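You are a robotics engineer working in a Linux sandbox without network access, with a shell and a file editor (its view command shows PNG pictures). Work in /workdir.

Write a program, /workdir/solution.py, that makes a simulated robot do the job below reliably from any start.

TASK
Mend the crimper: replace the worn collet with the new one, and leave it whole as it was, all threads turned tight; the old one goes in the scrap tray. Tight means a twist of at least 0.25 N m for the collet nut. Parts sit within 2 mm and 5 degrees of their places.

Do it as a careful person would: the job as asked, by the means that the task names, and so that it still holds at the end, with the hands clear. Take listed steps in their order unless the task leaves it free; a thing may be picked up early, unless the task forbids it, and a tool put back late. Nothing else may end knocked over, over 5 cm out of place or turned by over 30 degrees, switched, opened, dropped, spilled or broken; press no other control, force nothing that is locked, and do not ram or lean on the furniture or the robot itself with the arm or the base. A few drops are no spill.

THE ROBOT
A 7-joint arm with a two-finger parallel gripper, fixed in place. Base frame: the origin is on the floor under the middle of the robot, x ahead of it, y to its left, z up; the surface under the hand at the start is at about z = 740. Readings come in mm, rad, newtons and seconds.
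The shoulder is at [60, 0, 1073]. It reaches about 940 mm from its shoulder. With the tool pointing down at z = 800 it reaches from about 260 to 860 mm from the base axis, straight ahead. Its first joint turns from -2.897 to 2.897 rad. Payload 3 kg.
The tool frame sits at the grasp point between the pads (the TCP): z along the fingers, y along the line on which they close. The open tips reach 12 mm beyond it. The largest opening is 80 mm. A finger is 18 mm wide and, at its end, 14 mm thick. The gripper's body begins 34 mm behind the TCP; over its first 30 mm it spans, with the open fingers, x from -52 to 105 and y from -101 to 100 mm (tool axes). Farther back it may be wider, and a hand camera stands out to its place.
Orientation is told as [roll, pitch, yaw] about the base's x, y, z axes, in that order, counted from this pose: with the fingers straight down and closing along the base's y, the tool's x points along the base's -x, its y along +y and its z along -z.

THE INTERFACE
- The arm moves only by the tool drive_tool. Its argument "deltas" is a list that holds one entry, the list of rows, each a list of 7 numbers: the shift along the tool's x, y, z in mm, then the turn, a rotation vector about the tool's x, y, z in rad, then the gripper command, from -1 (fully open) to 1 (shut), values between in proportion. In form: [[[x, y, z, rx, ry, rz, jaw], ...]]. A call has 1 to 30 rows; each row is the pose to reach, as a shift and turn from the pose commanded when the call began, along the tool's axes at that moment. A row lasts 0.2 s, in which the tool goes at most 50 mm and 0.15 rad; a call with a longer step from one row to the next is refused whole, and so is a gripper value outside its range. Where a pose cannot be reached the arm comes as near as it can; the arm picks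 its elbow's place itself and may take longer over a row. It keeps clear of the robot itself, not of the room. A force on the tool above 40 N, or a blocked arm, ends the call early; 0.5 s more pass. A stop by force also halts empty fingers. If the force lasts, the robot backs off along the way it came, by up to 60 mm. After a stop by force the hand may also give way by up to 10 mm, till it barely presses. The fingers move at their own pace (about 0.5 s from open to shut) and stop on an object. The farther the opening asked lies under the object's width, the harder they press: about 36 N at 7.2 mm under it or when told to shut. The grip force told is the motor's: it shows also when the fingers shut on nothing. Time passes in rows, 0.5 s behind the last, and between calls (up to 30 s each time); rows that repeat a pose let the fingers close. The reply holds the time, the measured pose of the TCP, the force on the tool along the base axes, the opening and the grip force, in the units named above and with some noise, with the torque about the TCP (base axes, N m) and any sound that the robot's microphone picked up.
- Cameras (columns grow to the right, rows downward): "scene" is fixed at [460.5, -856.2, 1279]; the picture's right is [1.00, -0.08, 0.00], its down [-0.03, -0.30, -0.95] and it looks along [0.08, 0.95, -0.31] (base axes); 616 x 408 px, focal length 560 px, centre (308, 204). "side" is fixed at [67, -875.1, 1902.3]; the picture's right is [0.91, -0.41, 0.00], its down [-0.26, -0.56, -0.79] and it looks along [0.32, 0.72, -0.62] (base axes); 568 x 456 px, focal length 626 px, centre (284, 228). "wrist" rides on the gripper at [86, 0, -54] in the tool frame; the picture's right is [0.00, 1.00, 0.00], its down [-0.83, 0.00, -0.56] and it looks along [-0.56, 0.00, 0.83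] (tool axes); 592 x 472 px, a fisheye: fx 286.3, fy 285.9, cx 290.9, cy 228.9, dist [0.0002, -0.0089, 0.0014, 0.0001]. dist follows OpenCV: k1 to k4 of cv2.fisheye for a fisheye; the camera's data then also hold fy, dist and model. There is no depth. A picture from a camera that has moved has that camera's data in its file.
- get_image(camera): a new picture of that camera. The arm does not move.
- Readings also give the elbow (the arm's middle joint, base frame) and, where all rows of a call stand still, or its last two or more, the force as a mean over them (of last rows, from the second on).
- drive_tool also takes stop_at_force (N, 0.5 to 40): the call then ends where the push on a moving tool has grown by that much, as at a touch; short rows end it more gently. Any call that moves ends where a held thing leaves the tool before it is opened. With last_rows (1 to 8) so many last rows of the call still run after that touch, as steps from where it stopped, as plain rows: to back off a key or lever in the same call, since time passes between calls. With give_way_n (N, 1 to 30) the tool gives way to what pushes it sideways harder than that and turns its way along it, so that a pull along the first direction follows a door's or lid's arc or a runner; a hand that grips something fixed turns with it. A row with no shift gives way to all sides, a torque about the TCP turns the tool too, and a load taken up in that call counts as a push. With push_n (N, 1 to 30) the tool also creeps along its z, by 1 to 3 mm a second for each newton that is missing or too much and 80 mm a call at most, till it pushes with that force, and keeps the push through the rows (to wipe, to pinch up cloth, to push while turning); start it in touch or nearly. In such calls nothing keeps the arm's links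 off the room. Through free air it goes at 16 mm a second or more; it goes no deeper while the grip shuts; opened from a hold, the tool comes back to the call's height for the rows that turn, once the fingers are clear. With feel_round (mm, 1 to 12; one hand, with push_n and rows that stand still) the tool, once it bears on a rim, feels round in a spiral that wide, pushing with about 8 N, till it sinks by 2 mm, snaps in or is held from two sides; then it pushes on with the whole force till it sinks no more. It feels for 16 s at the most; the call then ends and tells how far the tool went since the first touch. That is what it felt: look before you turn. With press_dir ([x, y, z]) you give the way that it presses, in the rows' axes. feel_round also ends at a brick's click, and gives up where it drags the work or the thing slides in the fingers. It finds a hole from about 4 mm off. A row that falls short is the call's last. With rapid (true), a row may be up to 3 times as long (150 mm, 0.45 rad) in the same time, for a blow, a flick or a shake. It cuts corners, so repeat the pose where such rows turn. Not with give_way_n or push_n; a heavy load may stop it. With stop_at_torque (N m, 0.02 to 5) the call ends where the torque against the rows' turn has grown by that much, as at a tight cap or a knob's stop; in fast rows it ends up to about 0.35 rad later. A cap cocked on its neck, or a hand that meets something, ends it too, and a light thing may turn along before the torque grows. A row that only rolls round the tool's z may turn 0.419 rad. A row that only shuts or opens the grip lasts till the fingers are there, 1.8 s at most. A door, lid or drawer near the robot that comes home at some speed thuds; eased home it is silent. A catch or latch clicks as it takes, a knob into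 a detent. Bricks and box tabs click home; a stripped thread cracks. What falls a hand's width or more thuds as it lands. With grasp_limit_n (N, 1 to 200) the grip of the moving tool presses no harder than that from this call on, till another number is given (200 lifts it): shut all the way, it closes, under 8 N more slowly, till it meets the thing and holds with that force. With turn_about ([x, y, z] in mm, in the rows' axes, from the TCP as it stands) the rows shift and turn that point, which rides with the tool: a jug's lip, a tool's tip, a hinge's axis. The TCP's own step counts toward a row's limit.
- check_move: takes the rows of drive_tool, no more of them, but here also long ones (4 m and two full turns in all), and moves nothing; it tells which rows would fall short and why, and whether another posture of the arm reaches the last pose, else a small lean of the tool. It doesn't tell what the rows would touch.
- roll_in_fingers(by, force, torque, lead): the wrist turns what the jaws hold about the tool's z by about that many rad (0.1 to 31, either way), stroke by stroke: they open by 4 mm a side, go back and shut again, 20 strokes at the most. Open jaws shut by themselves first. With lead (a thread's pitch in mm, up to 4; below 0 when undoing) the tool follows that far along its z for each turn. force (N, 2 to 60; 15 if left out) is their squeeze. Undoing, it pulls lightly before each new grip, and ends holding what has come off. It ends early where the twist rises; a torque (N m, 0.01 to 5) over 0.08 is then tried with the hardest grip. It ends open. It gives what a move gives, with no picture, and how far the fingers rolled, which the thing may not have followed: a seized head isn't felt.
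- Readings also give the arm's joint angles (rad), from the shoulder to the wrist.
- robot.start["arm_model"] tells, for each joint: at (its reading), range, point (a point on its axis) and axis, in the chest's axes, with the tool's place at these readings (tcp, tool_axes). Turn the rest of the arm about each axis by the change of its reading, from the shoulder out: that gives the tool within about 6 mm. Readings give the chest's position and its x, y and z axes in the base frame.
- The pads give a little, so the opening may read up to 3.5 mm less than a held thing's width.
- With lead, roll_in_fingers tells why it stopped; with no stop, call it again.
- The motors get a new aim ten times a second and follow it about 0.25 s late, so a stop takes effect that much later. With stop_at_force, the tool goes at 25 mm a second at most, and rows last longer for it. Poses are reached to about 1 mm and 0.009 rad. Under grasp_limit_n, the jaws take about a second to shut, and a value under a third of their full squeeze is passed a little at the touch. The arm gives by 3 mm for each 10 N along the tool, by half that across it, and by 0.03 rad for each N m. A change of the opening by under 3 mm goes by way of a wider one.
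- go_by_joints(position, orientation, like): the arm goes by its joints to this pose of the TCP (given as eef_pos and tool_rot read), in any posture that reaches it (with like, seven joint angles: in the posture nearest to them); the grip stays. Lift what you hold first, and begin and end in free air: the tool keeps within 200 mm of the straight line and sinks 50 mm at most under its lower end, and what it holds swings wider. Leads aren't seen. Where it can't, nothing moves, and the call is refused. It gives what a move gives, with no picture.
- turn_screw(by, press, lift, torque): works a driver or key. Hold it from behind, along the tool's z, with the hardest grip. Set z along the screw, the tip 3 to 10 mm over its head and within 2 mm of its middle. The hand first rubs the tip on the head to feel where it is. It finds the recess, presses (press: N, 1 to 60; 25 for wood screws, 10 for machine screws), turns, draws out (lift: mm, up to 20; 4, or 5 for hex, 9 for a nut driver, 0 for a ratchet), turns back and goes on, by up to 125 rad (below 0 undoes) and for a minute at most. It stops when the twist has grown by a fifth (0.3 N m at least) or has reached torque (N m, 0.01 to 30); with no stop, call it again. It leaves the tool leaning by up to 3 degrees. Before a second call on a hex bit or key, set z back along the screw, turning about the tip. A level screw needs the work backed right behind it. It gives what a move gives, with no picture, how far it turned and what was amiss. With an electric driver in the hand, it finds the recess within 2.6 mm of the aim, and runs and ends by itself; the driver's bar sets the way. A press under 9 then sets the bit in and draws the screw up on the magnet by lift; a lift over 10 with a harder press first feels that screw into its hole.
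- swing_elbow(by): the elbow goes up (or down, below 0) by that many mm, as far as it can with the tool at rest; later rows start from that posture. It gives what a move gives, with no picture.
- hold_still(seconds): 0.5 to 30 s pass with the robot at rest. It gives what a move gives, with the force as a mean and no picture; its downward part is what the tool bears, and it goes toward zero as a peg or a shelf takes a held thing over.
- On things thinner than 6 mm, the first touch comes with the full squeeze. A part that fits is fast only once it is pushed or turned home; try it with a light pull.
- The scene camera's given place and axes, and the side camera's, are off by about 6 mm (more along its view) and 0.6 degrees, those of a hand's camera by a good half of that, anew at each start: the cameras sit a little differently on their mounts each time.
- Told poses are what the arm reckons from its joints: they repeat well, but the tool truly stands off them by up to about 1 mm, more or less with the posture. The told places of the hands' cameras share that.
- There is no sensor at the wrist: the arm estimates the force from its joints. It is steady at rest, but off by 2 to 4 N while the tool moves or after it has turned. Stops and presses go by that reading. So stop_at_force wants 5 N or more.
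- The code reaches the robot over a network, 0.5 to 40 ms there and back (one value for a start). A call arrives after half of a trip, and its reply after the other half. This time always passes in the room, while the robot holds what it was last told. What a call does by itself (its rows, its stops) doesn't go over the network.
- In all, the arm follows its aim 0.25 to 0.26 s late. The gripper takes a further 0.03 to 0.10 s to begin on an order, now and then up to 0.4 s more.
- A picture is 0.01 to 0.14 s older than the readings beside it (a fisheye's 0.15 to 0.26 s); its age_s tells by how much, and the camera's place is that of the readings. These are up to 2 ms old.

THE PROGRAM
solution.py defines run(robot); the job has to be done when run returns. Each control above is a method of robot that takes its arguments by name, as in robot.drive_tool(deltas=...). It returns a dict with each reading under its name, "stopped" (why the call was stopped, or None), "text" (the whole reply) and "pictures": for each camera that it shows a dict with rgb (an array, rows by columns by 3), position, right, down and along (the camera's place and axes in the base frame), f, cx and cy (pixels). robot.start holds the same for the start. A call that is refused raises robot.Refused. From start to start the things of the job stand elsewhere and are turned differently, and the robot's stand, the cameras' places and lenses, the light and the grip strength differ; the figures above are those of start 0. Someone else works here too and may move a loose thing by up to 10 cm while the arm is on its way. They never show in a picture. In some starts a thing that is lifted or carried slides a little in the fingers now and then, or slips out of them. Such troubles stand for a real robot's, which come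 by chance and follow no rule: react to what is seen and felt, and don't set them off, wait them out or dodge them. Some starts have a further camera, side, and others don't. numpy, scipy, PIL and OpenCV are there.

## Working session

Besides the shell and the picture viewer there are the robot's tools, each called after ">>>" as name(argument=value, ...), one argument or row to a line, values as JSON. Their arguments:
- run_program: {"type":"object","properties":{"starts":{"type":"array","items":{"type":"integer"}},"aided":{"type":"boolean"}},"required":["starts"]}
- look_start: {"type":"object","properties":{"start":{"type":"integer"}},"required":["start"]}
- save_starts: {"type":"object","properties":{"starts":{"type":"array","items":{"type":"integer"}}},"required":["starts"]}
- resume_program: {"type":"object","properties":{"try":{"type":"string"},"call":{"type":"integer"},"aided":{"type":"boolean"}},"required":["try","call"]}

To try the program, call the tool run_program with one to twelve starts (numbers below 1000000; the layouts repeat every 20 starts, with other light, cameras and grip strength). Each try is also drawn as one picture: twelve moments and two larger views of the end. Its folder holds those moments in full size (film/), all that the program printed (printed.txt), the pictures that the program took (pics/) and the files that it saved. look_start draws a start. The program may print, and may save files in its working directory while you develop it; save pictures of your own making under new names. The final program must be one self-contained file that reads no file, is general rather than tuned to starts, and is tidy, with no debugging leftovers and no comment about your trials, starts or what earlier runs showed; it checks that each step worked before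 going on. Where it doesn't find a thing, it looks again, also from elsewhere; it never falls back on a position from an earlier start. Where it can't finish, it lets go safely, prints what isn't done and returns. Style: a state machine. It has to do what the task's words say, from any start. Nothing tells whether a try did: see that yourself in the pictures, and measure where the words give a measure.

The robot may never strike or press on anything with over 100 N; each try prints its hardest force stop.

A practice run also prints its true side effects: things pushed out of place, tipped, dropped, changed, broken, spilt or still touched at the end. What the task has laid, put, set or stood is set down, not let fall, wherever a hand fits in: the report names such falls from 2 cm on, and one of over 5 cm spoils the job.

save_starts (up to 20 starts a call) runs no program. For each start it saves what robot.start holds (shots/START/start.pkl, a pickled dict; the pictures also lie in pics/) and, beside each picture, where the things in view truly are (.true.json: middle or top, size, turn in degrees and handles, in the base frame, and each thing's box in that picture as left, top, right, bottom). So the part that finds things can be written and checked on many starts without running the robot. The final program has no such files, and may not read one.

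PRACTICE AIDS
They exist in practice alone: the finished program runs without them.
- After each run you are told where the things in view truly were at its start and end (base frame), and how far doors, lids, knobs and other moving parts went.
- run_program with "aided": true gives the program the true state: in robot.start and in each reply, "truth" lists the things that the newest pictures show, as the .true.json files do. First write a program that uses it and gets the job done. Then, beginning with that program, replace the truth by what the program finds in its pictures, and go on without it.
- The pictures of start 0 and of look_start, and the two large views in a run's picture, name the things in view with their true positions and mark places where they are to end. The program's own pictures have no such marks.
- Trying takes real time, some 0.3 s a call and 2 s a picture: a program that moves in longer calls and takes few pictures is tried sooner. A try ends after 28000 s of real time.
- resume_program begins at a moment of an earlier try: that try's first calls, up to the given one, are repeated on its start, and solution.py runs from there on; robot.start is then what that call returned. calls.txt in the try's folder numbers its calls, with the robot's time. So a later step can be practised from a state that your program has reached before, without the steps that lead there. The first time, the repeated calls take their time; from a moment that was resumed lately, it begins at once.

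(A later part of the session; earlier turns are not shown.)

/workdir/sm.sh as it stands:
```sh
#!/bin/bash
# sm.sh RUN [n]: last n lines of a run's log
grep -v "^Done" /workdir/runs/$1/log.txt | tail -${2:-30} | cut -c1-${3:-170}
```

```bash
cd /workdir && cat p1_vision.py
```

```text
"""Replace a crimper's worn collet with the new one.

From the spindle up the crimper carries a collet, a thrust ring, a collet nut and a
finger guard. All are turned parts, so each is found by fitting the outline of a few
stacked drums to the edges in the wrist camera's pictures. Lengths are in mm, angles
in rad, forces in N.

The job is a state machine (Job.run). Every step looks before it grips and looks again
afterwards; after a setback the hand is freed and the step begins anew.
"""
import contextlib
import enum
import itertools
from dataclasses import dataclass, replace
from typing import NamedTuple

import cv2
import numpy as np
from scipy.spatial.transform import Rotation

UP = np.array([0., 0., 1.])
TOOL_DOWN = np.diag([-1., 1., -1.])
SHOULDER = np.array([60., 0., 1073.])
NOMINAL_TABLE = 740.
WORK_RADIUS = 450.
CLUTTER = 85.          # height taken for unknown things on the table
TALLEST = 280.         # and for the tallest
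GOOD_MATCH = .3        # least agreement of a model with a picture where the thing is expected
FAINT_MATCH = .22      # in the shade of the tray
SURE_MATCH = .53       # and anywhere else

TIP_REACH = 12.        # finger tips beyond the TCP
PALM_DEPTH = 34.       # gripper body behind the TCP
WRIST_DEPTH = 207.     # and the wrist
FULL_OPENING = 80.
GRASP_PLAY = 18.       # by this much the fingers open wider than a part to take it
RELEASE_PLAY = 11.     # and by this much to let it go
LOOK_HEIGHT = 50.      # the hand looks from this far over the pose that it is going to
STEP = 35.             # the hand's way in one row
CARRY_STEP = 12.       # parts are carried gently, so that one that falls isn't flung across the table
GRIP_FORCE = 34.
TOUCH_FORCE = 7.

TILTS = np.arange(-.6, .91, .05)    # of the hand, for fallen parts
SET_DOWN_TILTS = (-.45, .85)        # those that leave the hand clear of the table
LYING_LEAN = .4                     # let go with its axis this near to level, a part stays on its side

PITCH = 1.5
THREAD_LENGTH = 5.3    # the nut's way from the first turn to its seat
STROKE = 2.6           # turn of the wrist between two grips
STROKE_LEAD = PITCH * STROKE / (2 * np.pi)
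NUT_PULL = 3.2         # lift that tries whether the nut is on its thread
TIGHT = 0.25           # N m
TIGHTENING_TORQUE = 0.4


# ---------------------------------------------------------------- shapes

@dataclass(frozen=True)
class Shape:
    """A turned part. Heights run along its axis, from its foot."""
    name: str
    drums: tuple          # (radius, from, to) of the solid cylinders
    rims: tuple           # (radius, height) of the circles that show as edges
    colour: str = "grey"
    seat: float = 0.      # height of its foot over the table when it is fitted
    hold: float = 0.      # height at which the TCP takes it
    settles: float = 0.   # let go with less lean than this, it drops onto its foot
    bore: float = 0.      # radius of the opening in its foot
    reversible: bool = False

    @property
    def radius(self):
        return max(drum[0] for drum in self.drums)

    @property
    def height(self):
        return max(drum[2] for drum in self.drums)


CRIMPER = Shape("crimper", ((54.7, 46, 49.7), (25, 49.7, 60), (15.8, 69, 74.5)),
                ((54.7, 49.7), (25, 49.7), (25, 60), (15.8, 74.5), (10.5, 74.5)))
GUARD = Shape("finger guard", ((29.4, .4, 55.7), (27.4, 55.7, 58)),
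              ((29.45, .4), (29.4, 55.7), (27.4, 57.9), (8.7, 58), (26, 0)),
              "yellow", seat=50, hold=42, settles=.55, bore=26)
NUT = Shape("collet nut", ((21.6, 0, 31.8), (20.5, 31.8, 33)),
            ((21.7, .1), (21.6, 31.8), (20.5, 33), (8.1, 33), (16.5, 0)),
            "grey", seat=67.7, hold=21, settles=.6, bore=16.5)
RING = Shape("thrust ring", ((14.9, 0, 11.2), (14, 11.2, 12)), ((14.95, .6), (14.9, 11.2), (7.9, 12), (7.9, 0)),
             "blue", seat=85, hold=14.5, settles=.8, bore=7.9, reversible=True)
NEW = Shape("new collet", ((9.9, 0, 24.2), (6.8, 24.2, 38)),
            ((9.8, .9), (9.9, 24.2), (6.8, 37), (4.1, 38), (4.1, 0)),
            "yellow", seat=61, hold=28, settles=.4, bore=4.1)
WORN = replace(NEW, name="worn collet", colour="brown")
TRAY = Shape("scrap tray", ((55, 0, 30),), (), "red")

PLATE_TOP, PLATE_REACH, DECK_TOP, DECK_RADIUS = 10., 88., 50., 55.
BOLT_TOP, BOLT_REACH = 16., 71.     # the plate is bolted down at its corners, square to the table
TRAY_SIZE, TRAY_FLOOR = np.array([110., 90.]), 4.
LEAFLET_SLOPE = 1.45

# Tests on redness and yellowness, both logarithmic and against the table's.
COLOURS = {
    "yellow": lambda red, yellow: (yellow > .5) & (red > -.05) & (red < .5 * yellow),
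    "brown": lambda red, yellow: (red > .3) & (red > .55 * yellow) & (red < 1.4 * yellow),
    "red": lambda red, yellow: (red > .6) & (red > 1.2 * yellow),
    "blue": lambda red, yellow: (yellow < -.4) & (red < -.15),
    "grey": lambda red, yellow: (abs(red) < .22) & (abs(yellow) < .38),
}


def unit(vectors):
    return vectors / (np.linalg.norm(vectors, axis=-1, keepdims=True) + 1e-12)


def turn(rotation_vector):
    return cv2.Rodrigues(np.array(rotation_vector, float))[0]


def tool_axes(yaw, tilt=0.):
    """The tool pointing down, turned by yaw, its camera side raised by tilt."""
    return turn(UP * yaw) @ TOOL_DOWN @ turn([0, tilt, 0])


def circle(radius, height, count, start=0.):
    angles = start + np.linspace(0, 2 * np.pi, count, endpoint=False)
    return np.c_[radius * np.cos(angles), radius * np.sin(angles), np.full(count, float(height))]


def grid(*ranges):
    return np.array(list(itertools.product(*ranges)), float)


def disc(radius):
    return cv2.getStructuringElement(cv2.MORPH_ELLIPSE, (2 * radius + 1, 2 * radius + 1))


@dataclass
class Body:
    """A shape at a pose. The last column of axes runs from its foot to its top."""
    shape: Shape
    centre: np.ndarray
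    axes: np.ndarray

    @classmethod
    def standing(cls, shape, xy, foot_height):
        return cls(shape, np.array([*xy[:2], foot_height + shape.height / 2]), np.eye(3))

    @property
    def axis(self):
        return self.axes[:, 2]

    @property
    def foot(self):
        return self.centre - self.axis * self.shape.height / 2

    @property
    def bottom(self):
        return self.corners()[:, 2].min()

    @property
    def top(self):
        return self.corners()[:, 2].max()

    @property
    def lean(self):
        return np.arccos(np.clip(self.axis[2], -1, 1))

    @property
    def heading(self):
        return np.arctan2(self.axis[1], self.axis[0])

    def moved(self, rotation, shift):
        return Body(self.shape, rotation @ self.centre + shift, rotation @ self.axes)

    def reversed(self):
        return Body(self.shape, self.centre, self.axes * [1, -1, -1])

    def to_world(self, points):
        return points @ self.axes.T + self.foot

    def corners(self):
        """Points on the end circles of its drums; their hull holds the body."""
        return self.to_world(np.vstack([circle(radius, height, 24) for radius, *ends in self.shape.drums
                                        for height in ends]))

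    def inner_points(self):
        radius, low, high = self.shape.drums[0]
        return self.to_world(np.vstack([circle(.75 * radius, low + (high - low) * part, 10, part)
                                        for part in (.2, .5, .8)]))

    def hides(self, points, eye):
        """Which of the points have this body between them and the eye."""
        start, ray = (points - self.foot) @ self.axes, (eye - points) @ self.axes
        across = (ray[:, :2] ** 2).sum(1) + 1e-9
        nearest = -(start[:, :2] * ray[:, :2]).sum(1) / across
        gap = (start[:, :2] ** 2).sum(1) / across - nearest ** 2
        hidden = np.zeros(len(points), bool)
        for radius, low, high in self.shape.drums:
            half = np.sqrt(np.maximum((radius - .3) ** 2 / across - gap, 0))
            ends = (np.array([[low + .3], [high - .3]]) - start[:, 2]) / (ray[:, 2] + 1e-9)
            hidden |= (np.maximum(np.maximum(nearest - half, ends.min(0)), 0)
                       < np.minimum(nearest + half, ends.max(0)))
        return hidden

    def outline(self, eye):
        """Points and tangents, in the body's own frame, of the edges that show from the eye."""
        local_eye = (eye - self.foot) @ self.axes
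        distance, bearing = np.hypot(*local_eye[:2]), np.arctan2(local_eye[1], local_eye[0])
        points, tangents = [], []
        for radius, height in self.shape.rims:
            count = int(16 + 2.5 * radius)
            points.append(circle(radius, height, count))
            tangents.append(circle(1, 0, count, np.pi / 2))
        for radius, low, high in self.shape.drums:
            heights = np.arange(low + 2, high - 1, 2.)
            for side in (-1, 1) if distance > radius else ():
                base = circle(radius, 0, 1, bearing + side * np.arccos(radius / distance))
                points.append(base + np.outer(heights, UP))
                tangents.append(np.tile(UP, (len(heights), 1)))
        points, tangents = np.vstack(points), np.vstack(tangents)
        shown = ~self.hides(self.to_world(points), eye)
        return points[shown], tangents[shown]


class Tray(Body):
    """An open box, long along its own x."""

    def rectangle(self, margin, height):
        return self.to_world(grid((-1, 1), (-1, 1), [1]) * [*(TRAY_SIZE / 2 + margin), height])

    def holds(self, point):
        return (abs((point - self.centre) @ self.axes)[:2] < TRAY_SIZE / 2 - 5).all()

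    def places(self):
        """(cost, place) on its floor; the middle is best."""
        spots = grid((-26, 0, 26), (-16, 0, 16), [TRAY_FLOOR])
        return list(zip(np.linalg.norm(spots, axis=1) / 2, self.to_world(spots)))

    def inner_points(self):
        return self.to_world(grid((-.8, -.4, 0, .4, .8), (-.8, 0, .8), [1]) * [*TRAY_SIZE / 2, TRAY.height])

    def outline(self, eye):
        """The straight stretches of its rim, and of its base where a wall faces the eye."""
        local_eye, points, tangents = (eye - self.foot) @ self.axes, [], []
        for across, side in itertools.product((0, 1), (-1, 1)):
            normal, along = side * np.eye(3)[across], np.eye(3)[1 - across]
            half_width, half_length = TRAY_SIZE[across] / 2, TRAY_SIZE[1 - across] / 2
            edge = np.outer(np.arange(9 - half_length, half_length - 8, 3), along) + normal * half_width
            for height in (TRAY.height - 1, 1) if local_eye @ normal > half_width + 15 else (TRAY.height - 1,):
                points.append(edge + height * UP)
                tangents.append(np.tile(along, (len(edge), 1)))
        return np.vstack(points), np.vstack(tangents)


def lying(shape, xy, support, heading):
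    return Body(shape, np.array([*xy[:2], support + shape.radius]), turn(UP * heading) @ turn([0, np.pi / 2, 0]))


def resting_poses(shape, xy, support, headings):
    """The ways a part can rest on a level surface: on its foot, on its top, on its side."""
    upright = Body.standing(shape, xy, support)
    poses = [upright] if shape.reversible else [upright, upright.reversed()]
    return poses + [lying(shape, xy, support, heading) for heading in np.arange(headings) * 2 * np.pi / headings]


# ---------------------------------------------------------------- pictures

class Camera:
    """The wrist camera: its lens, its place on the hand and its colour cast."""

    def __init__(self, picture, position, axes):
        self.focus = np.array([picture["f"], picture["fy"]])
        self.middle = np.array([picture["cx"], picture["cy"]])
        self.distortion = np.array([*picture["dist"][::-1], 1.])
        self.told_place = (np.array(picture["position"]) - position) @ axes
        self.told_axes = np.array([picture[key] for key in ("right", "down", "along")]) @ axes
        self.cast = np.zeros(3, np.float32)
        self.correct(np.zeros(6))

    def correct(self, error):
        self.place = self.told_place + error[:3]
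        self.axes = turn(error[3:]) @ self.told_axes


class View:
    """A wrist picture with the pose of the hand that took it."""

    def __init__(self, camera, rgb, position, axes, opening):
        self.camera, self.position, self.axes, self.opening = camera, position, axes, opening
        rgb = rgb.astype(np.float32)
        self.size = np.array(rgb.shape[1::-1])
        self.image = cv2.GaussianBlur(np.sqrt(rgb + 6), (0, 0), .7)
        red, green, blue = cv2.split(np.log(cv2.GaussianBlur(rgb, (0, 0), 1.2) + 8))
        self.tint = cv2.merge([red - green, (red + green) / 2 - blue, (red + green + blue) / 3])
        soft = cv2.GaussianBlur(self.image, (0, 0), .7)
        dx, dy = cv2.Sobel(soft, -1, 1, 0) / 8, cv2.Sobel(soft, -1, 0, 1) / 8
        xx, yy, xy = (dx * dx).sum(2), (dy * dy).sum(2), (dx * dy).sum(2)
        self.steepness = np.sqrt(xx + yy)
        # Edge directions as doubled angles, so that the sign of the contrast drops out.
        self.edges = cv2.merge([xx - yy, 2 * xy]) / (xx + yy + .15 ** 2)[..., None]
        self.soft_edges = cv2.GaussianBlur(self.edges, (0, 0), 1.5)

    @property
    def eye(self):
        return self.position + self.axes @ self.camera.place

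    def project(self, points):
        ray = (points - self.eye) @ (self.axes @ self.camera.axes.T)
        off_axis = np.hypot(ray[..., 0], ray[..., 1]) + 1e-9
        angle = np.arctan2(off_axis, ray[..., 2])
        bent = angle * np.polyval(self.camera.distortion, angle ** 2)
        return ray[..., :2] * (bent / off_axis)[..., None] * self.camera.focus + self.camera.middle

    def read(self, image, points):
        """The image's values where the points appear."""
        column, row = np.clip(np.rint(self.project(points)), 0, self.size - 1).astype(int).T
        return image[row, column]

    def shows(self, points, bodies=()):
        """Which points are in the picture, behind neither the hand nor one of the bodies."""
        pixels = self.project(points)
        shown = ((pixels > 6) & (pixels < self.size - 7)).all(1)
        shown &= np.linalg.norm(pixels - self.size / 2, axis=1) < self.size[0] / 2
        start = (points - self.position) @ self.axes
        ray = self.camera.place - start
        start[:, 1], ray[:, 1] = abs(start[:, 1]), ray[:, 1] * np.sign(start[:, 1])
        pad = self.opening / 2
        for box in (((-52, -110, -120), (24, 110, -PALM_DEPTH)),
                    ((-10, pad + .5, -10), (10, pad + 16, 13)),
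                    ((-13, pad + 5, -36), (13, pad + 29, -7))):
            crossing = (np.array(box)[:, None] - start) / (ray + 1e-9)
            shown &= np.maximum(crossing.min(0).max(1), 0) >= crossing.max(0).min(1)
        for body in bodies:
            shown &= ~body.hides(points, self.eye)
        return shown

    def silhouette(self, body, margin):
        """Which pixels are on the body or within the margin round it."""
        hull = cv2.convexHull(np.rint(self.project(body.corners())).astype(np.int32))
        return cv2.dilate(cv2.fillConvexPoly(np.zeros(self.size[::-1], np.uint8), hull, 1), disc(margin)) > 0

    def coloured(self, colour):
        return COLOURS[colour](*cv2.split(self.tint - self.camera.cast)[:2])

    def bare_table(self):
        """The largest smooth patch that has the table's colour."""
        plain = (self.steepness < .17) & (abs(self.tint - self.camera.cast)[..., :2].max(2) < .13)
        plain = cv2.morphologyEx(plain.astype(np.uint8), cv2.MORPH_OPEN, disc(3))
        _, labels, stats, _ = cv2.connectedComponentsWithStats(plain, connectivity=4)
        return labels == 1 + np.argmax([*stats[1:, cv2.CC_STAT_AREA], 0])

    def outline(self, body, others):
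        """The body's visible edge points (own frame), their pixels and their normals."""
        local, tangents = body.outline(self.eye)
        points = body.to_world(local)
        shown = self.shows(points, [other for other in others if other is not body])
        pixels = self.project(points[shown])
        along = unit(self.project(points[shown] + .1 * tangents[shown] @ body.axes.T) - pixels)
        return local[shown], pixels, along[:, ::-1] * [1, -1]

    def snap(self, pixels, normals, reach):
        """Move each pixel along its normal onto an edge; also tell how clear that edge is."""
        steps = np.arange(-reach - 1, reach + 1.01, .5)
        line = pixels[:, None] + normals[:, None] * steps[:, None]
        beside = 1.2 * normals[:, None, ::-1] * [1, -1]
        profile = sum(cv2.remap(self.image, (line + side * beside).astype(np.float32), None, cv2.INTER_CUBIC)
                      for side in (-1, 0, 1)) / 3
        slope = np.linalg.norm(profile[:, 2:] - profile[:, :-2], axis=2)
        before, here, after, steps = slope[:, :-2], slope[:, 1:-1], slope[:, 2:], steps[2:-2]
        merit = np.sqrt(here) * ((here > before) & (here >= after)) * np.exp(-.85 * (steps / reach) ** 2)
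        best = np.arange(len(pixels)), merit.argmax(1)
        bend = np.minimum(before[best] - 2 * here[best] + after[best], -1e-6)
        shift = steps[best[1]] + np.clip(.25 * (before[best] - after[best]) / bend, -.5, .5)
        clearness = np.clip((here[best] - .1) / .5, 0, 1) * (merit[best] > 0)
        return pixels + normals * shift[:, None], clearness


# ---------------------------------------------------------------- fitting

def fit(views, bodies, others, adjust, spread, reaches=(4, 3, 2, 2)):
    """Pull the bodies' outlines onto the edges of the views.

    adjust(x) puts the model into state x; spread tells how far each entry of x may be from zero.
    """
    x, prior = np.zeros(len(spread)), np.array(spread, float) ** -2.
    for reach in reaches:
        matches = []
        for view, body in itertools.product(views, bodies):
            local, pixels, normals = view.outline(body, [*bodies, *others])
            if len(local):
                matches.append((view, body, local, normals, *view.snap(pixels, normals, reach)))
        if not matches:
            return
        clearness = np.concatenate([match[-1] for match in matches])

        def misses(state):
            adjust(state)
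            return np.concatenate([((view.project(body.to_world(local)) - edge) * normals).sum(1)
                                   for view, body, local, normals, edge, _ in matches])

        miss = misses(x)
        slopes = np.array([(misses(x + 1e-4 * step) - miss) / 1e-4 for step in np.eye(len(x))]).T
        for _ in range(3):
            weights = .5 * clearness / (1 + (4 * miss / reach) ** 2)
            x = x - np.linalg.solve(slopes.T @ (slopes * weights[:, None]) + np.diag(prior),
                                    slopes.T @ (weights * miss) + prior * x)
            miss = misses(x)


def fitted(guess, views, others, spread, frame=np.eye(3), reaches=(4, 3, 2, 2)):
    """The guess, shifted along and turned about the frame's axes till it fits the views."""
    body = replace(guess)

    def adjust(x):
        body.centre = guess.centre + frame @ x[:3]
        body.axes = turn(frame @ x[3:]) @ guess.axes

    fit(views, [body], others, adjust, spread, reaches)
    return body


def agreement(body, views, others, shifts=None):
    """How well edges and colour bear the body out, up to 1; with shifts, roughly, for each shift."""
    rough = shifts is not None
    shifts = shifts if rough else np.zeros((1, 3))
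    edge_sum, edge_count, colour_sum, colour_count = np.zeros(len(shifts)), 0, np.zeros(len(shifts)), 0
    for view in views:
        _, pixels, normals = view.outline(body, others)
        inner = body.inner_points()
        inner = inner[view.shows(inner, [other for other in others if other is not body])]
        if not len(pixels) or not len(inner):
            continue
        offsets = (view.project(body.centre + shifts) - view.project(body.centre))[:, None]
        found = cv2.remap(view.soft_edges if rough else view.edges,
                          (pixels + offsets).astype(np.float32), None, cv2.INTER_LINEAR)
        # Rims that are seen edge on fall together; they count once.
        _, patch, crowd = np.unique(pixels // 6 @ [1, 1000], return_inverse=True, return_counts=True)
        weights = len(pixels) / len(crowd) / crowd[patch]
        doubled = np.c_[normals[:, 0] ** 2 - normals[:, 1] ** 2, 2 * normals.prod(1)]
        edge_sum += (found * doubled).sum(2) @ weights
        edge_count += len(pixels)
        tint = cv2.remap(view.tint, (view.project(inner) + offsets).astype(np.float32), None, cv2.INTER_NEAREST)
        colour_sum += COLOURS[body.shape.colour](*np.moveaxis(tint - view.camera.cast, 2, 0)[:2]).sum(1)
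        colour_count += len(inner)
    enough = (20 + 2 * body.shape.radius) * len(views)
    score = edge_sum / max(edge_count, enough) * np.minimum(colour_sum / max(colour_count, 1) / .6, 1)
    return score if rough else score[0]


def best_shifts(guesses, views, others, shifts, keep):
    """The few guesses that agree best with the views, each moved by its best shift."""
    ranked = []
    for guess in guesses:
        scores = agreement(guess, views, others, shifts)
        ranked.append((scores.max(), replace(guess, centre=guess.centre + shifts[scores.argmax()])))
    return [body for _, body in sorted(ranked, key=lambda pair: -pair[0])[:keep]]


def level_shifts(reach, step):
    steps = np.arange(-reach, reach + .01, step)
    return grid(steps, steps, [0])
```

```bash
cd /workdir && cat droptest.py drop.json harness.py; for s in 4 48 7 19 42; do echo "== $s"; ./sm.sh 068_start$s 25; done
```

```text
"""dev only: lets parts fall on purpose during carries, to exercise the recovery"""
import sys; sys.path.insert(0,'/workdir')
import numpy as np, core as S, harness as H, json
def run(robot):
    cfg=json.load(open('/workdir/drop.json'))
    job,spy=H.make(robot); arm=job.arm
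    rng=np.random.default_rng([cfg['seed'],int(abs(robot.start['eef_pos'][0])*10),int(abs(robot.start['eef_pos'][1])*10),int(robot.start['pictures']['wrist']['rgb'].sum()%9973)])
    left=[cfg['max']]; done={}
    drive=arm.drive
    def d(poses,**o):
        if arm.held and left[0] and np.linalg.norm((poses[-1][0]-arm.position)[:2])>60:
            n=arm.held.shape.name
            if done.get(n,0)<cfg.get('each',1) and rng.random()<cfg['p'].get(n,0):
                done[n]=done.get(n,0)+1; left[0]-=1
                k=int(rng.integers(0,max(1,int(len(poses)*rng.uniform(.2,1))))); rows=arm.rows(poses)
                rows=rows[:k+4]
                for r in rows[k:]: r[6]=max(1-2*(arm.opening+14)/80,-1)
                rows+= [rows[-1]]*3
                arm.reading=spy.drive_tool(deltas=[rows]); arm.take_measured_pose()
                print('DROP',n,arm.position)
                arm.reading=spy.drive_tool(deltas=[[[0,0,-30,0,0,0,rows[-1][6]]]*2+[[0,0,-30,0,0,0,1]]*6]); arm.take_measured_pose()
                arm.check_grip(); raise S.Setback('still held?')
        return drive(poses,**o)
    arm.drive=d
    H.logged(job.run); sys.stdout.flush()
{"seed":72,"max":3,"each":1,"p":{"collet nut":0.5,"finger guard":0.4,"thrust ring":0.5,"new collet":0.5,"worn collet":0.4}}
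"""dev only: runs core with logging of pictures and of estimates against the truth"""
import sys,pickle,time,traceback; sys.path.insert(0,'/workdir')
import numpy as np, cv2, core as S
np.set_printoptions(precision=2,suppress=True,linewidth=200)
class Spy:
    def __init__(s,r): s.r=r; s.start=r.start; s.Refused=r.Refused; s.truth={}; s.n=0; s.last=r.start
    def __getattr__(s,k):
        def f(**kw):
            r=getattr(s.r,k)(**kw)
            if 'eef_pos' in r: s.last=r
            if k=='get_image':
                s.truth={t['name']:t for t in r.get('truth') or []}; s.n+=1; pic=dict(r['pictures']['wrist']); rgb=pic.pop('rgb')
                fr=sys._getframe(2); tag=fr.f_code.co_name; j=s.job
                cv2.imwrite(f'x_{s.n:03d}_{tag}.png',rgb[:,:,::-1])
                pk=lambda b:b and (b.shape.name,b.centre,b.axes)
                pickle.dump(dict(pic=pic,truth=r.get('truth'),last={k:v for k,v in s.last.items() if k not in('pictures','truth')},cam=(j.camera.place,j.camera.axes,j.camera.cast),held=pk(j.arm.held),
                    bench=j.bench and dict(bodies=[pk(b) for b in j.bench.bodies()],tray=j.bench.tray and (j.bench.tray.centre,np.arctan2(j.bench.tray.axes[1,0],j.bench.tray.axes[0,0])),beyond=np.packbits(j.bench.beyond),aside=np.packbits(j.bench.aside),origin=j.bench.origin,bare=np.packbits(j.bench.bare),pale=np.packbits(j.bench.pale))),open(f'x_{s.n:03d}_{tag}.pkl','wb'))
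            elif k=='roll_in_fingers': print('    roll',r.get('fingers rolled'),r['stopped'],r['eef_pos'],r['tool_rot'],r.get('heard') or '')
            elif r.get('heard') or (r['stopped'] and 'as was asked' not in r['stopped']): print('    !',r.get('heard') or '',(r['stopped'] or '')[:90],r['eef_pos'],'o',r['opening'],'t',r['time_s'])
            if k=='drive_tool' and 'out of reach' in r['text']: print('    SHORT',r['eef_pos'],r['tool_rot'],r['joint angles'],[l for l in r['text'].split('\n') if 'out of reach' in l][0][45:140])
            return r
        return f
def tr(spy,b):
    t=spy.truth.get(b.shape.name); return '' if not t else 'err %s true tilt %s'%(b.centre-t['centre'],t['tilt'])
def make(robot):
    spy=Spy(robot); job=spy.job=S.Job(spy)
    def wrap(name,post):
        f=getattr(job,name)
        def g(*a,**k):
            r=f(*a,**k); post(r,*a); return r
        setattr(job,name,g)
    look=job.look
    def sc(b): return '%.2f'%S.agreement(b,[job.lastview],job.bench.bodies(b.shape))
    init=S.View.__init__
    def vi(v,*a): init(v,*a); job.lastview=v
    S.View.__init__=vi
    wrap('locate',lambda b,s:print('  #%d locate'%spy.n,s.name,b.centre,'lean %.2f'%b.lean,sc(b),tr(spy,b)))
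    cand=S.Bench.candidates
    def cd(b,shape,views):
        r=cand(b,shape,views); print('  #%d candidates'%spy.n,[('%.2f'%s,np.round(x.centre).tolist()) for s,x in r[:3]]); return r
    S.Bench.candidates=cd
    wrap('calibrate',lambda r,v,c:print('  calibrated',c.foot,job.camera.place-job.camera.told_place))
    wrap('search',lambda r,s,*a:print('  #%d search'%spy.n,s.name,job.bench.parts[s].centre,job.bench.parts[s].axis,tr(spy,job.bench.parts[s])))
    ins=job.inspect
    def inspect(g):
        r=ins(g); print('  #%d inspect'%spy.n,g.centre,g.axis,r); return r
    job.inspect=inspect
    wrap('confirm',lambda r,g:r or print('  #%d NOT CONFIRMED'%spy.n,g.shape.name,g.centre,'lean %.2f'%g.lean,tr(spy,g)))
    wrap('tray_holds_scrap',lambda r:print('  #%d tray holds'%spy.n,r,r and tr(spy,job.bench.parts[S.WORN])))
    wrap('take',lambda r,b:print('    take',job.arm.held.centre,job.arm.held.axis,'o',job.arm.opening,'yaw %.2f tilt %.2f'%(job.arm.yaw,job.arm.tilt)))
    wrap('check_hold',lambda r,v:print('  #%d hold'%spy.n,job.arm.held.centre,'%.3f'%S.upright_tilt(job.arm.held),'%.2f'%S.agreement(job.arm.load,[v],[]),tr(spy,job.arm.load)))
    td=job.arm.touch_down
    def touch(h,*a,**k):
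        r=td(h,*a,**k)
        if job.arm.held: print('    touch',r,'foot',job.arm.load.foot,'lean %.2f'%job.arm.load.lean,'yaw %.2f tilt %.2f'%(job.arm.yaw,job.arm.tilt),'t',job.arm.reading['time_s'])
        elif r: print('    TOUCH empty',job.arm.position,h)
        return r
    job.arm.touch_down=touch
    return job,spy
class Tee:
    def __init__(s): s.f=open('log.txt','w'); s.o=sys.stdout
    def write(s,t): s.f.write(t)
    def flush(s): s.f.flush()
def logged(fn):
    tee=sys.stdout=Tee(); t=time.process_time()
    try: fn()
    except Exception: print('CRASH',traceback.format_exc())
    sys.stdout=tee.o; tee.f.close()
    for l in open('log.txt'):
        if l.startswith(('Setback','Not done','CRASH','Twist','BREAK','DROP')) or 'crack' in l: print(l.rstrip()[:150])
    print('sounds',[l.split()[1] for l in open('log.txt') if l.startswith('    ! ') and l.split()[1] in('pop','snap','thud')],'cpu %.0f'%(time.process_time()-t))
def run(robot):
    job,spy=make(robot); logged(job.run)
    sys.stdout.flush()
def restore(robot,f):
    """job with the camera and the bench as they were at a saved picture"""
    d=pickle.load(open(f,'rb'))
    if 'wrist' not in (robot.start.get('pictures') or {}):
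        r=robot.get_image(camera='wrist'); robot.start['pictures']=r['pictures']
    job,spy=make(robot); job.camera.place,job.camera.axes,job.camera.cast=d['cam']
    sh={s.name:s for s in (S.CRIMPER,S.GUARD,S.NUT,S.RING,S.NEW,S.WORN)}
    mk=lambda b:b and S.Body(sh[b[0]],b[1],b[2]); B=d['bench']; bs=[mk(b) for b in B['bodies']]
    job.bench=b=S.Bench(bs[0]); b.parts={x.shape:x for x in bs[1:]}; b.tray=S.Tray(S.TRAY,np.array([*B['tray'][0][:2],b.table+15]),S.turn(S.UP*B['tray'][1]))
    un=lambda a:np.unpackbits(a)[:b.bare.size].reshape(b.bare.shape)>0
    if 'beyond' in B: b.beyond,b.aside=un(B['beyond']),un(B['aside'])
    b.bare,b.pale=un(B['bare']),un(B['pale']); job.arm.held=mk(d['held']); job.arm.width=0. if job.arm.held else job.arm.opening
    return job,spy
def breakaway(robot,job,forces=(8,12,16,20,24,28,34,200)):
    """dev: undo strokes of 0.5 rad with rising grip; prints how far the nut followed"""
    arm=job.arm; b=job.bench; P=np.array([*b.spindle,b.table+S.NUT.seat+S.NUT.hold])
    def yaw():
        r=robot.get_image(camera='wrist'); return {x['name']:x for x in r['truth']}['collet nut']['yaw']
    arm.width=61; job.reach_down(P,0); y0=yaw(); out=[]
    for F in forces:
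        arm.move(P,-.25); arm.width=0.; arm.move(grasp_limit_n=F); arm.move(); g=arm.reading['grip_force']
        arm.move(yaw=.25,swing=.06); arm.open(61); y=yaw(); out.append((g,y-y0)); 
        if y-y0>40: break
    print('BREAKAWAY from',y0,out); arm.rise(50)
== 4
  #210 locate finger guard [581.85  22.69 767.6 ] lean 0.00 0.81 err [-0.15 -0.31 -1.4 ] true tilt 0
  #211 locate collet nut [489.19 -18.98 755.1 ] lean 0.00 0.70 err [-0.81  0.02 -0.9 ] true tilt 0
  #212 locate thrust ring [421.58  44.31 744.6 ] lean 0.00 0.84 err [-0.42  0.31 -1.4 ] true tilt 0
  #214 candidates [('0.52', [549.0, 62.0, 748.0]), ('0.48', [549.0, 62.0, 748.0]), ('0.43', [547.0, 61.0, 749.0])]
  #217 NOT CONFIRMED new collet [548.98  61.19 748.7 ] lean 1.56 err [-0.02 -0.81 -1.3 ] true tilt 90
  #217 inspect [548.92  61.73 748.16] [ 0.7   0.71 -0.  ] False
  #219 inspect [560.85  36.92 806.95] [ 0.56  0.83 -0.01] False
  #221 candidates [('0.48', [546.0, 64.0, 748.0]), ('0.48', [546.0, 64.0, 748.0]), ('0.48', [546.0, 64.0, 748.0])]
  #224 NOT CONFIRMED new collet [548.74  61.41 748.46] lean 1.56 err [-0.26 -0.59 -1.54] true tilt 90
  #224 inspect [537.07  70.02 757.24] [0.56 0.83 0.04] False
  #226 candidates [('0.64', [548.0, 62.0, 748.0]), ('0.64', [548.0, 62.0, 748.0]), ('0.38', [541.0, 53.0, 760.0])]
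  #229 NOT CONFIRMED new collet [548.88  61.46 748.67] lean 1.55 err [-0.12 -0.54 -1.33] true tilt 90
  #229 inspect [540.79  53.1  759.67] [-0.02 -0.1   1.  ] False
  #231 candidates [('0.27', [528.0, 151.0, 832.0]), ('0.19', [534.0, 119.0, 798.0]), ('0.14', [539.0, 119.0, 799.0])]
  #233 candidates [('0.48', [548.0, 60.0, 747.0]), ('0.47', [548.0, 60.0, 748.0]), ('0.37', [547.0, 63.0, 749.0])]
  #235 candidates [('0.65', [550.0, 62.0, 748.0]), ('0.65', [549.0, 62.0, 748.0]), ('0.43', [552.0, 65.0, 747.0])]
  #237 inspect [570.16   1.92 806.1 ] [ 0.85 -0.53 -0.01] False
  #239 candidates [('0.34', [517.0, 103.0, 798.0]), ('0.23', [516.0, 108.0, 799.0]), ('0.22', [522.0, 104.0, 797.0])]
  #241 inspect [516.9  102.76 797.62] [ 0.91  0.42 -0.06] False
  #243 inspect [556.57  21.79 804.91] [-0.19 -0.98  0.01] False
  #245 inspect [573.81  17.71 805.35] [ 0.5   0.85 -0.16] False
  #247 inspect [528.33 150.84 832.5 ] [ 0.05  0.11 -0.99] False
  #249 inspect [590.19  47.29 756.79] [-0.06  0.   -1.  ] False
Setback (fit the new collet): the new collet wasn't found
Not done: fit the new collet; fit the thrust ring; screw the collet nut on and tighten it; fit the finger guard; check the finished job
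== 48
  #57 locate new collet [500.75  69.7  749.62] lean 1.57 0.70 err [-0.25 -0.3  -0.38] true tilt 90
    TOUCH empty [502.11  67.05 771.7 ] 756.2043084631099
Setback (fit the new collet): the fingers met something on their way down
  #58 locate finger guard [422.48  28.97 768.79] lean 0.00 0.86 err [-0.52 -0.03 -0.21] true tilt 0
  #59 locate collet nut [587.24  33.59 756.29] lean 0.00 0.82 err [-0.76 -0.41  0.29] true tilt 0
  #60 locate thrust ring [380.18 219.73 745.79] lean 0.00 0.88 err [-0.82 -0.27 -0.21] true tilt 0
  #61 locate new collet [501.08  70.13 749.62] lean 1.57 0.77 err [ 0.08  0.13 -0.38] true tilt 90
  #62 locate new collet [500.69  70.23 749.62] lean 1.57 0.79 err [-0.31  0.23 -0.38] true tilt 90
    TOUCH empty [502.47  66.7  772.6 ] 756.4929326291751
Setback (fit the new collet): the fingers met something on their way down
  #63 locate finger guard [422.58  28.88 768.79] lean 0.00 0.86 err [-0.42 -0.12 -0.21] true tilt 0
  #64 locate collet nut [587.47  33.87 756.3 ] lean 0.00 0.80 err [-0.53 -0.13  0.3 ] true tilt 0
  #65 locate thrust ring [380.32 219.73 745.79] lean 0.00 0.88 err [-0.68 -0.27 -0.21] true tilt 0
  #66 locate new collet [500.75  70.06 749.62] lean 1.57 0.67 err [-0.25  0.06 -0.38] true tilt 90
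  #67 locate new collet [500.77  70.03 749.62] lean 1.57 0.67 err [-0.23  0.03 -0.38] true tilt 90
    TOUCH empty [503.23  65.06 774.1 ] 756.6470277907717
Setback (fit the new collet): the fingers met something on their way down
  #68 locate finger guard [422.42  29.04 768.79] lean 0.00 0.84 err [-0.58  0.04 -0.21] true tilt 0
  #69 locate collet nut [587.37  33.74 756.3 ] lean 0.00 0.84 err [-0.63 -0.26  0.3 ] true tilt 0
  #70 locate thrust ring [380.31 219.66 745.79] lean 0.00 0.87 err [-0.69 -0.34 -0.21] true tilt 0
  #71 locate new collet [501.05  69.89 749.62] lean 1.57 0.75 err [ 0.05 -0.11 -0.38] true tilt 90
  #72 locate new collet [500.87  70.06 749.62] lean 1.57 0.77 err [-0.13  0.06 -0.38] true tilt 90
    TOUCH empty [500.78  70.23 763.7 ] 753.6476984584019
Setback (fit the new collet): the fingers met something on their way down
Not done: fit the new collet; fit the thrust ring; screw the collet nut on and tighten it; fit the finger guard; check the finished job
== 7
  #111 candidates [('-0.00', [458.0, 365.0, 831.0])]
Setback (take off the thrust ring): the thrust ring wasn't found
  #112 locate new collet [502.64 167.93 758.97] lean 0.00 0.72 err [-0.36 -0.07 -0.03] true tilt 0
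  #113 locate finger guard [430.95 223.99 768.97] lean 0.00 0.85 err [ 0.95 -1.01 -0.03] true tilt 0
  #114 locate collet nut [325.8  370.15 756.47] lean 0.00 0.83 err [0.8  0.15 0.47] true tilt 0
  #116 candidates [('-0.00', [455.0, 367.0, 832.0])]
  #118 candidates [('-0.00', [456.0, 366.0, 831.0])]
  #120 candidates [('0.00', [459.0, 369.0, 828.0])]
  #122 candidates [('0.00', [459.0, 369.0, 830.0])]
  #124 candidates [('0.00', [460.0, 368.0, 830.0])]
  #126 candidates [('-0.00', [457.0, 368.0, 832.0])]
  #128 candidates [('-0.00', [458.0, 365.0, 831.0])]
Setback (take off the thrust ring): the thrust ring wasn't found
  #129 locate new collet [502.79 167.75 758.97] lean 0.00 0.74 err [-0.21 -0.25 -0.03] true tilt 0
  #130 locate finger guard [430.65 224.18 768.97] lean 0.00 0.83 err [ 0.65 -0.82 -0.03] true tilt 0
  #131 locate collet nut [325.76 370.19 756.47] lean 0.00 0.81 err [0.76 0.19 0.47] true tilt 0
  #133 candidates [('-0.00', [455.0, 366.0, 831.0])]
  #135 candidates [('-0.00', [459.0, 365.0, 830.0])]
  #137 candidates [('0.00', [460.0, 368.0, 829.0])]
  #139 candidates [('0.00', [459.0, 368.0, 829.0])]
  #141 candidates [('0.00', [459.0, 368.0, 830.0])]
  #143 candidates [('-0.00', [458.0, 368.0, 831.0])]
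  #145 candidates [('-0.00', [457.0, 365.0, 831.0])]
Setback (take off the thrust ring): the thrust ring wasn't found
Not done: take off the thrust ring; put the worn collet in the scrap tray; fit the new collet; fit the thrust ring; screw the collet nut on and tighten it; fit the finger
== 19
  #120 candidates [('0.38', [750.0, -11.0, 770.0]), ('0.37', [755.0, -10.0, 768.0]), ('0.30', [747.0, -7.0, 771.0])]
  #122 inspect [750.39 -10.55 769.82] [ 0.08  0.02 -1.  ] False
  #124 candidates [('0.01', [438.0, 298.0, 769.0]), ('0.01', [437.0, 297.0, 769.0]), ('0.00', [508.0, 166.0, 818.0])]
  #126 candidates [('0.40', [742.0, -38.0, 770.0]), ('0.39', [743.0, -43.0, 769.0]), ('0.35', [744.0, -41.0, 770.0])]
  #128 inspect [742.48 -38.44 769.92] [ 0.96  0.24 -0.1 ] False
  #130 candidates [('0.03', [432.0, 118.0, 769.0]), ('0.02', [435.0, 119.0, 769.0]), ('0.01', [418.0, 177.0, 769.0])]
  #132 candidates [('0.03', [441.0, 300.0, 769.0]), ('0.02', [415.0, 168.0, 770.0]), ('0.02', [443.0, 298.0, 770.0])]
  #134 inspect [755.54   4.7  769.55] [ 0.72 -0.69  0.  ] False
  #136 inspect [480.95 257.55 780.46] [ 1.   -0.07  0.02] False
Setback (take off the finger guard): the finger guard wasn't found
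  #137 locate new collet [457.84 277.42 758.61] lean 0.00 0.75 err [-0.16  0.42 -0.39] true tilt 0
  #139 candidates [('0.03', [471.0, 287.0, 770.0]), ('0.03', [471.0, 287.0, 771.0]), ('0.01', [471.0, 267.0, 768.0])]
  #141 candidates [('0.06', [462.0, 264.0, 770.0]), ('0.03', [464.0, 271.0, 770.0]), ('0.02', [420.0, 191.0, 768.0])]
  #143 candidates [('0.39', [751.0, -10.0, 770.0]), ('0.38', [755.0, -10.0, 768.0]), ('0.27', [748.0, -7.0, 771.0])]
  #145 inspect [750.98 -10.39 769.62] [ 0.03  0.   -1.  ] False
  #147 candidates [('0.00', [509.0, 166.0, 819.0])]
  #149 candidates [('0.39', [742.0, -38.0, 770.0]), ('0.38', [743.0, -43.0, 769.0]), ('0.38', [745.0, -40.0, 771.0])]
  #151 inspect [742.45 -38.43 769.89] [ 0.97  0.23 -0.07] False
  #153 inspect [731.34 -27.8  769.92] [ 0.08 -0.01 -1.  ] False
  #155 candidates [('0.01', [417.0, 178.0, 770.0]), ('0.00', [424.0, 172.0, 769.0]), ('0.00', [508.0, 168.0, 819.0])]
  #157 candidates [('0.03', [440.0, 301.0, 770.0]), ('0.03', [455.0, 301.0, 769.0]), ('0.02', [410.0, 172.0, 778.0])]
  #159 inspect [727.8  -11.68 770.98] [ 0.15 -0.99  0.04] False
  #161 inspect [480.85 258.71 780.36] [ 1.   -0.09  0.02] False
Setback (take off the finger guard): the finger guard wasn't found
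Not done: take off the finger guard; take off the collet nut; take off the thrust ring; put the worn collet in the scrap tray; fit the new collet; fit the thrust ring; sc
== 42
  #122 candidates [('0.43', [785.0, 197.0, 768.0]), ('0.34', [799.0, 169.0, 773.0]), ('0.34', [794.0, 191.0, 766.0])]
  #124 inspect [784.85 197.2  767.97] [ 0.07 -0.02 -1.  ] False
  #126 inspect [799.08 169.38 773.11] [-0.49 -0.87 -0.06] False
  #128 candidates [('0.05', [664.0, 268.0, 769.0]), ('0.04', [661.0, 268.0, 769.0]), ('0.03', [701.0, 293.0, 767.0])]
  #130 candidates [('0.36', [804.0, 200.0, 769.0]), ('0.21', [803.0, 185.0, 771.0]), ('0.18', [809.0, 184.0, 767.0])]
  #132 inspect [804.49 200.31 768.96] [ 0.02  0.01 -1.  ] False
  #134 candidates [('0.07', [682.0, 264.0, 769.0]), ('0.06', [674.0, 298.0, 769.0]), ('0.05', [701.0, 276.0, 769.0])]
  #136 candidates [('0.43', [799.0, 162.0, 771.0]), ('0.40', [795.0, 171.0, 770.0]), ('0.37', [797.0, 165.0, 769.0])]
  #138 candidates [('0.04', [651.0, 275.0, 768.0]), ('0.03', [683.0, 278.0, 768.0]), ('0.03', [685.0, 278.0, 767.0])]
  #140 candidates [('0.05', [595.0, 341.0, 818.0]), ('0.05', [489.0, 338.0, 770.0]), ('0.04', [482.0, 347.0, 780.0])]
  #142 inspect [802.76 185.09 771.31] [0.8  0.6  0.03] False
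Setback (take off the finger guard): the finger guard wasn't found
  #143 locate new collet [701.37 269.9  758.63] lean 0.00 0.77 err [-0.63 -0.1  -0.37] true tilt 0
  #145 candidates [('0.34', [797.0, 172.0, 774.0]), ('0.34', [793.0, 191.0, 767.0]), ('0.33', [783.0, 194.0, 767.0])]
  #147 inspect [797.26 171.64 773.71] [-0.51 -0.86 -0.08] False
  #149 inspect [792.94 190.85 767.2 ] [ 0.02 -0.04 -1.  ] False
  #151 candidates [('0.06', [665.0, 265.0, 769.0]), ('0.06', [680.0, 258.0, 769.0]), ('0.05', [682.0, 257.0, 769.0])]
  #153 candidates [('0.24', [803.0, 184.0, 771.0]), ('0.15', [803.0, 186.0, 771.0]), ('0.15', [806.0, 213.0, 770.0])]
  #155 candidates [('0.08', [671.0, 269.0, 769.0]), ('0.06', [683.0, 265.0, 769.0]), ('0.06', [674.0, 300.0, 769.0])]
  #157 candidates [('0.41', [798.0, 164.0, 769.0]), ('0.39', [796.0, 170.0, 770.0]), ('0.27', [790.0, 186.0, 769.0])]
  #159 candidates [('0.08', [690.0, 248.0, 767.0]), ('0.06', [690.0, 247.0, 768.0]), ('0.04', [662.0, 271.0, 769.0])]
  #161 candidates [('0.03', [585.0, 353.0, 819.0]), ('0.02', [585.0, 350.0, 818.0]), ('0.02', [558.0, 374.0, 824.0])]
  #163 inspect [806.34 212.91 769.52] [-0.76  0.65 -0.03] False
Setback (take off the finger guard): the finger guard wasn't found
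Not done: take off the finger guard; take off the collet nut; take off the thrust ring; put the worn collet in the scrap tray; fit the new collet; fit the thrust ring; sc
```

```bash
cd /workdir && cat dev/trace.py | head -40; for s in 19 42 7; do echo "== $s"; grep -v "candidates\|inspect" runs/068_start$s/log.txt | head -40 | cut -c1-190; ls runs/068_start$s | head -5; done
```

```text
import sys; sys.path.insert(0,'/workdir/dev')
from ld import *
last={}
for f in sorted(glob.glob(f'runs/{sys.argv[1]}/x_*.pkl')):
    d=pickle.load(open(f,'rb'))
    for t in d['truth'] or []:
        if t['name'] in ('collet nut','finger guard','thrust ring','new collet','worn collet','scrap tray'):
            c=np.array(t['centre'])
            if t['name'] not in last or np.linalg.norm(c-last[t['name']])>3: print(f[-22:-4].split('x_')[-1],t['name'],c,t.get('tilt'),'hand',d['last']['eef_pos'])
            last[t['name']]=c
== 19
  calibrated [510.52 170.06 739.61] [0.06 2.91 1.8 ]
  #10 search new collet [458.52 277.45 758.61] [0. 0. 1.] err [ 0.52  0.45 -0.39] true tilt 0
Done: find the crimper, the tray and the new collet
  #11 locate finger guard [510.37 170.13 818.61] lean 0.00 0.80 err [ 0.37  0.13 -0.39] true tilt 0
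    take [-0.04  0.   13.49] [-0.  0. -1.] o 58.1 yaw 0.00 tilt 0.00
    ! pop  [510.7, 170.2, 886.0] o 58.1 t 56.1
DROP finger guard [502.1  91.2 908.4]
Setback (take off the finger guard): the finger guard slipped out of the fingers
  #16 search finger guard [493.07  18.26 768.59] [ 0. -0. -1.] err [ 0.07  0.26 -0.41] true tilt 180
  #16 locate finger guard [493.07  18.26 768.59] lean 3.14 0.86 err [ 0.07  0.26 -0.41] true tilt 180
  #17 locate finger guard [493.07  18.26 768.59] lean 3.14 0.86 err [ 0.07  0.26 -0.41] true tilt 180
    take [ 7.17  0.   10.85] [ 0.56 -0.    0.83] o 58.1 yaw 1.40 tilt -0.60
  #18 hold [ 7.02 -0.04 10.84] 2.542 0.93 err [ 0.07  0.79 -0.43] true tilt 94
    touch True foot [454.42  -1.42 772.71] lean 1.64 yaw -1.20 tilt 0.90 t 127.0
  #19 locate finger guard [444.57  23.48 769.01] lean 1.57 0.83 err [0.57 0.48 0.01] true tilt 90
    take [-12.62   0.     6.32] [ 0.95  0.   -0.3 ] o 57.7 yaw -1.20 tilt -0.30
    ! thud stopped in row 9: the held thing left the tool; the commanded pose is now the measured one [465.7, 29.9, 857.2] o 0.0 t 152.6
Setback (take off the finger guard): the finger guard slipped out of the fingers
    ! thud  [466.0, 30.4, 856.7] o 18.1 t 153.5
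  #20 locate new collet [458.06 277.51 758.61] lean 0.00 0.72 err [ 0.06  0.51 -0.39] true tilt 0
Setback (take off the finger guard): the finger guard wasn't found
  #45 locate new collet [458.28 277.58 758.61] lean 0.00 0.76 err [ 0.28  0.58 -0.39] true tilt 0
Setback (take off the finger guard): the finger guard wasn't found
  #68 locate new collet [458.37 277.42 758.61] lean 0.00 0.77 err [ 0.37  0.42 -0.39] true tilt 0
Setback (take off the finger guard): the finger guard wasn't found
  #91 locate new collet [457.89 277.49 758.61] lean 0.00 0.76 err [-0.11  0.49 -0.39] true tilt 0
Setback (take off the finger guard): the finger guard wasn't found
  #114 locate new collet [457.63 277.4  758.61] lean 0.00 0.78 err [-0.37  0.4  -0.39] true tilt 0
Setback (take off the finger guard): the finger guard wasn't found
  #137 locate new collet [457.84 277.42 758.61] lean 0.00 0.75 err [-0.16  0.42 -0.39] true tilt 0
Setback (take off the finger guard): the finger guard wasn't found
Not done: take off the finger guard; take off the collet nut; take off the thrust ring; put the worn collet in the scrap tray; fit the new collet; fit the thrust ring; screw the collet nut o
calls.txt
film
film.png
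log.txt
pics
== 42
  calibrated [559.94 370.07 739.63] [ 2.16 -0.47 -0.28]
  #10 search new collet [701.96 269.87 758.63] [0. 0. 1.] err [-0.04 -0.13 -0.37] true tilt 0
Done: find the crimper, the tray and the new collet
  #11 locate finger guard [560.36 370.08 818.63] lean 0.00 0.82 err [ 0.36  0.08 -0.37] true tilt 0
    take [-0.36  0.   13.07] [-0. -0. -1.] o 58.2 yaw 0.00 tilt 0.00
    ! pop  [560.5, 370.6, 886.0] o 58.2 t 56.8
    ! thud stopped in row 10: the held thing left the tool; the commanded pose is now the measured on [502.2, 299.7, 908.2] o 16.2 t 60.6
Setback (take off the finger guard): the finger guard slipped out of the fingers
Setback (take off the finger guard): the finger guard wasn't found
  #34 locate new collet [701.63 269.8  758.63] lean 0.00 0.76 err [-0.37 -0.2  -0.37] true tilt 0
Setback (take off the finger guard): the finger guard wasn't found
  #55 locate new collet [701.33 269.89 758.63] lean 0.00 0.75 err [-0.67 -0.11 -0.37] true tilt 0
Setback (take off the finger guard): the finger guard wasn't found
  #78 locate new collet [701.24 270.01 758.63] lean 0.00 0.74 err [-0.76  0.01 -0.37] true tilt 0
Setback (take off the finger guard): the finger guard wasn't found
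  #99 locate new collet [701.46 269.9  758.63] lean 0.00 0.76 err [-0.54 -0.1  -0.37] true tilt 0
Setback (take off the finger guard): the finger guard wasn't found
  #120 locate new collet [701.28 269.84 758.63] lean 0.00 0.70 err [-0.72 -0.16 -0.37] true tilt 0
Setback (take off the finger guard): the finger guard wasn't found
  #143 locate new collet [701.37 269.9  758.63] lean 0.00 0.77 err [-0.63 -0.1  -0.37] true tilt 0
Setback (take off the finger guard): the finger guard wasn't found
Not done: take off the finger guard; take off the collet nut; take off the thrust ring; put the worn collet in the scrap tray; fit the new collet; fit the thrust ring; screw the collet nut o
calls.txt
film
film.png
log.txt
pics
== 7
  calibrated [460.86 369.18 739.97] [ 5.25  1.3  -6.06]
  #10 search new collet [503.35 166.99 758.97] [0. 0. 1.] err [ 0.35 -1.01 -0.03] true tilt 0
Done: find the crimper, the tray and the new collet
  #11 locate finger guard [460.82 369.17 818.97] lean 0.00 0.83 err [ 0.82 -0.83 -0.03] true tilt 0
    take [ 0.16  0.   12.73] [ 0.  0. -1.] o 58.3 yaw 0.00 tilt 0.00
    ! pop stopped in row 11: the held thing left the tool; the commanded pose is now the measured on [461.0, 369.0, 886.7] o 0.0 t 58.4
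Setback (take off the finger guard): the finger guard slipped out of the fingers
  #16 search finger guard [461.55 369.89 818.97] [ 0. -0.  1.] err [ 1.55 -0.11 -1.03] true tilt 0
  #16 locate finger guard [461.55 369.89 818.97] lean 0.00 0.82 err [ 1.55 -0.11 -1.03] true tilt 0
    take [ 0.15  0.   12.63] [-0.  0. -1.] o 58.3 yaw 0.00 tilt 0.00
    ! thud  [443.1, 289.9, 907.9] o 72.2 t 99.9
DROP finger guard [443.1 289.9 907.9]
Setback (take off the finger guard): the finger guard slipped out of the fingers
  #17 locate new collet [503.1  167.18 758.97] lean 0.00 0.79 err [ 0.1  -0.82 -0.03] true tilt 0
  #22 search finger guard [395.97 131.38 768.91] [-0.32  0.95 -0.  ] err [ 0.97  0.38 -0.09] true tilt 90
  #22 locate finger guard [395.97 131.38 768.91] lean 1.57 0.82 err [ 0.97  0.38 -0.09] true tilt 90
  #23 locate finger guard [395.83 131.04 768.91] lean 1.57 0.80 err [ 0.83  0.04 -0.09] true tilt 90
    take [-11.93   0.     9.23] [ 0.86 -0.   -0.52] o 57.1 yaw -1.24 tilt -0.55
  #24 hold [-12.18  -0.07   9.2 ] 1.027 0.96 err [ 0.24 -1.19 -0.16] true tilt 7
    touch True foot [433.51 219.94 743.37] lean 0.13 yaw -0.80 tilt 0.90 t 182.3
  #25 locate finger guard [430.79 224.36 768.97] lean 0.00 0.80 err [ 0.79 -0.64 -0.03] true tilt 0
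Done: take off the finger guard
  #26 locate collet nut [460.79 369.2  824.09] lean 0.00 0.83 err [ 0.79 -0.8   0.09] true tilt 0
    take [-0.01  0.    4.5 ] [ 0.  0. -1.] o 42.7 yaw -0.82 tilt 0.00
  #27 hold [-0.17 -0.03  4.48] 0.002 0.83 err [ 0.76 -0.32  0.52] true tilt 0
    touch True foot [325.72 370.32 739.92] lean 0.00 yaw -0.00 tilt 0.00 t 296.8
  #28 locate collet nut [325.52 370.33 756.47] lean 0.00 0.80 err [0.52 0.33 0.47] true tilt 0
Done: take off the collet nut
  #29 locate thrust ring [460.5  369.4  830.97] lean 0.00 0.91 err [ 0.5  -0.6  -0.03] true tilt 0
    take [0.58 0.   8.13] [ 0.  0. -1.] o 29.3 yaw 0.00 tilt 0.00
    ! thud, thud  [404.4, 409.9, 879.2] o 43.2 t 318.2
DROP thrust ring [404.4 409.9 879.2]
Setback (take off the thrust ring): the thrust ring slipped out of the fingers
Setback (take off the thrust ring): the thrust ring wasn't found
  #44 locate new collet [502.51 167.78 758.97] lean 0.00 0.73 err [-0.49 -0.22 -0.03] true tilt 0
  #45 locate finger guard [430.38 224.3  768.97] lean 0.00 0.86 err [ 0.38 -0.7  -0.03] true tilt 0
  #46 locate collet nut [325.36 370.28 756.47] lean 0.00 0.78 err [0.36 0.28 0.47] true tilt 0
Setback (take off the thrust ring): the thrust ring wasn't found
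  #61 locate new collet [502.65 167.68 758.97] lean 0.00 0.75 err [-0.35 -0.32 -0.03] true tilt 0
  #62 locate finger guard [430.88 224.31 768.97] lean 0.00 0.86 err [ 0.88 -0.69 -0.03] true tilt 0
calls.txt
film
film.png
log.txt
pics
```

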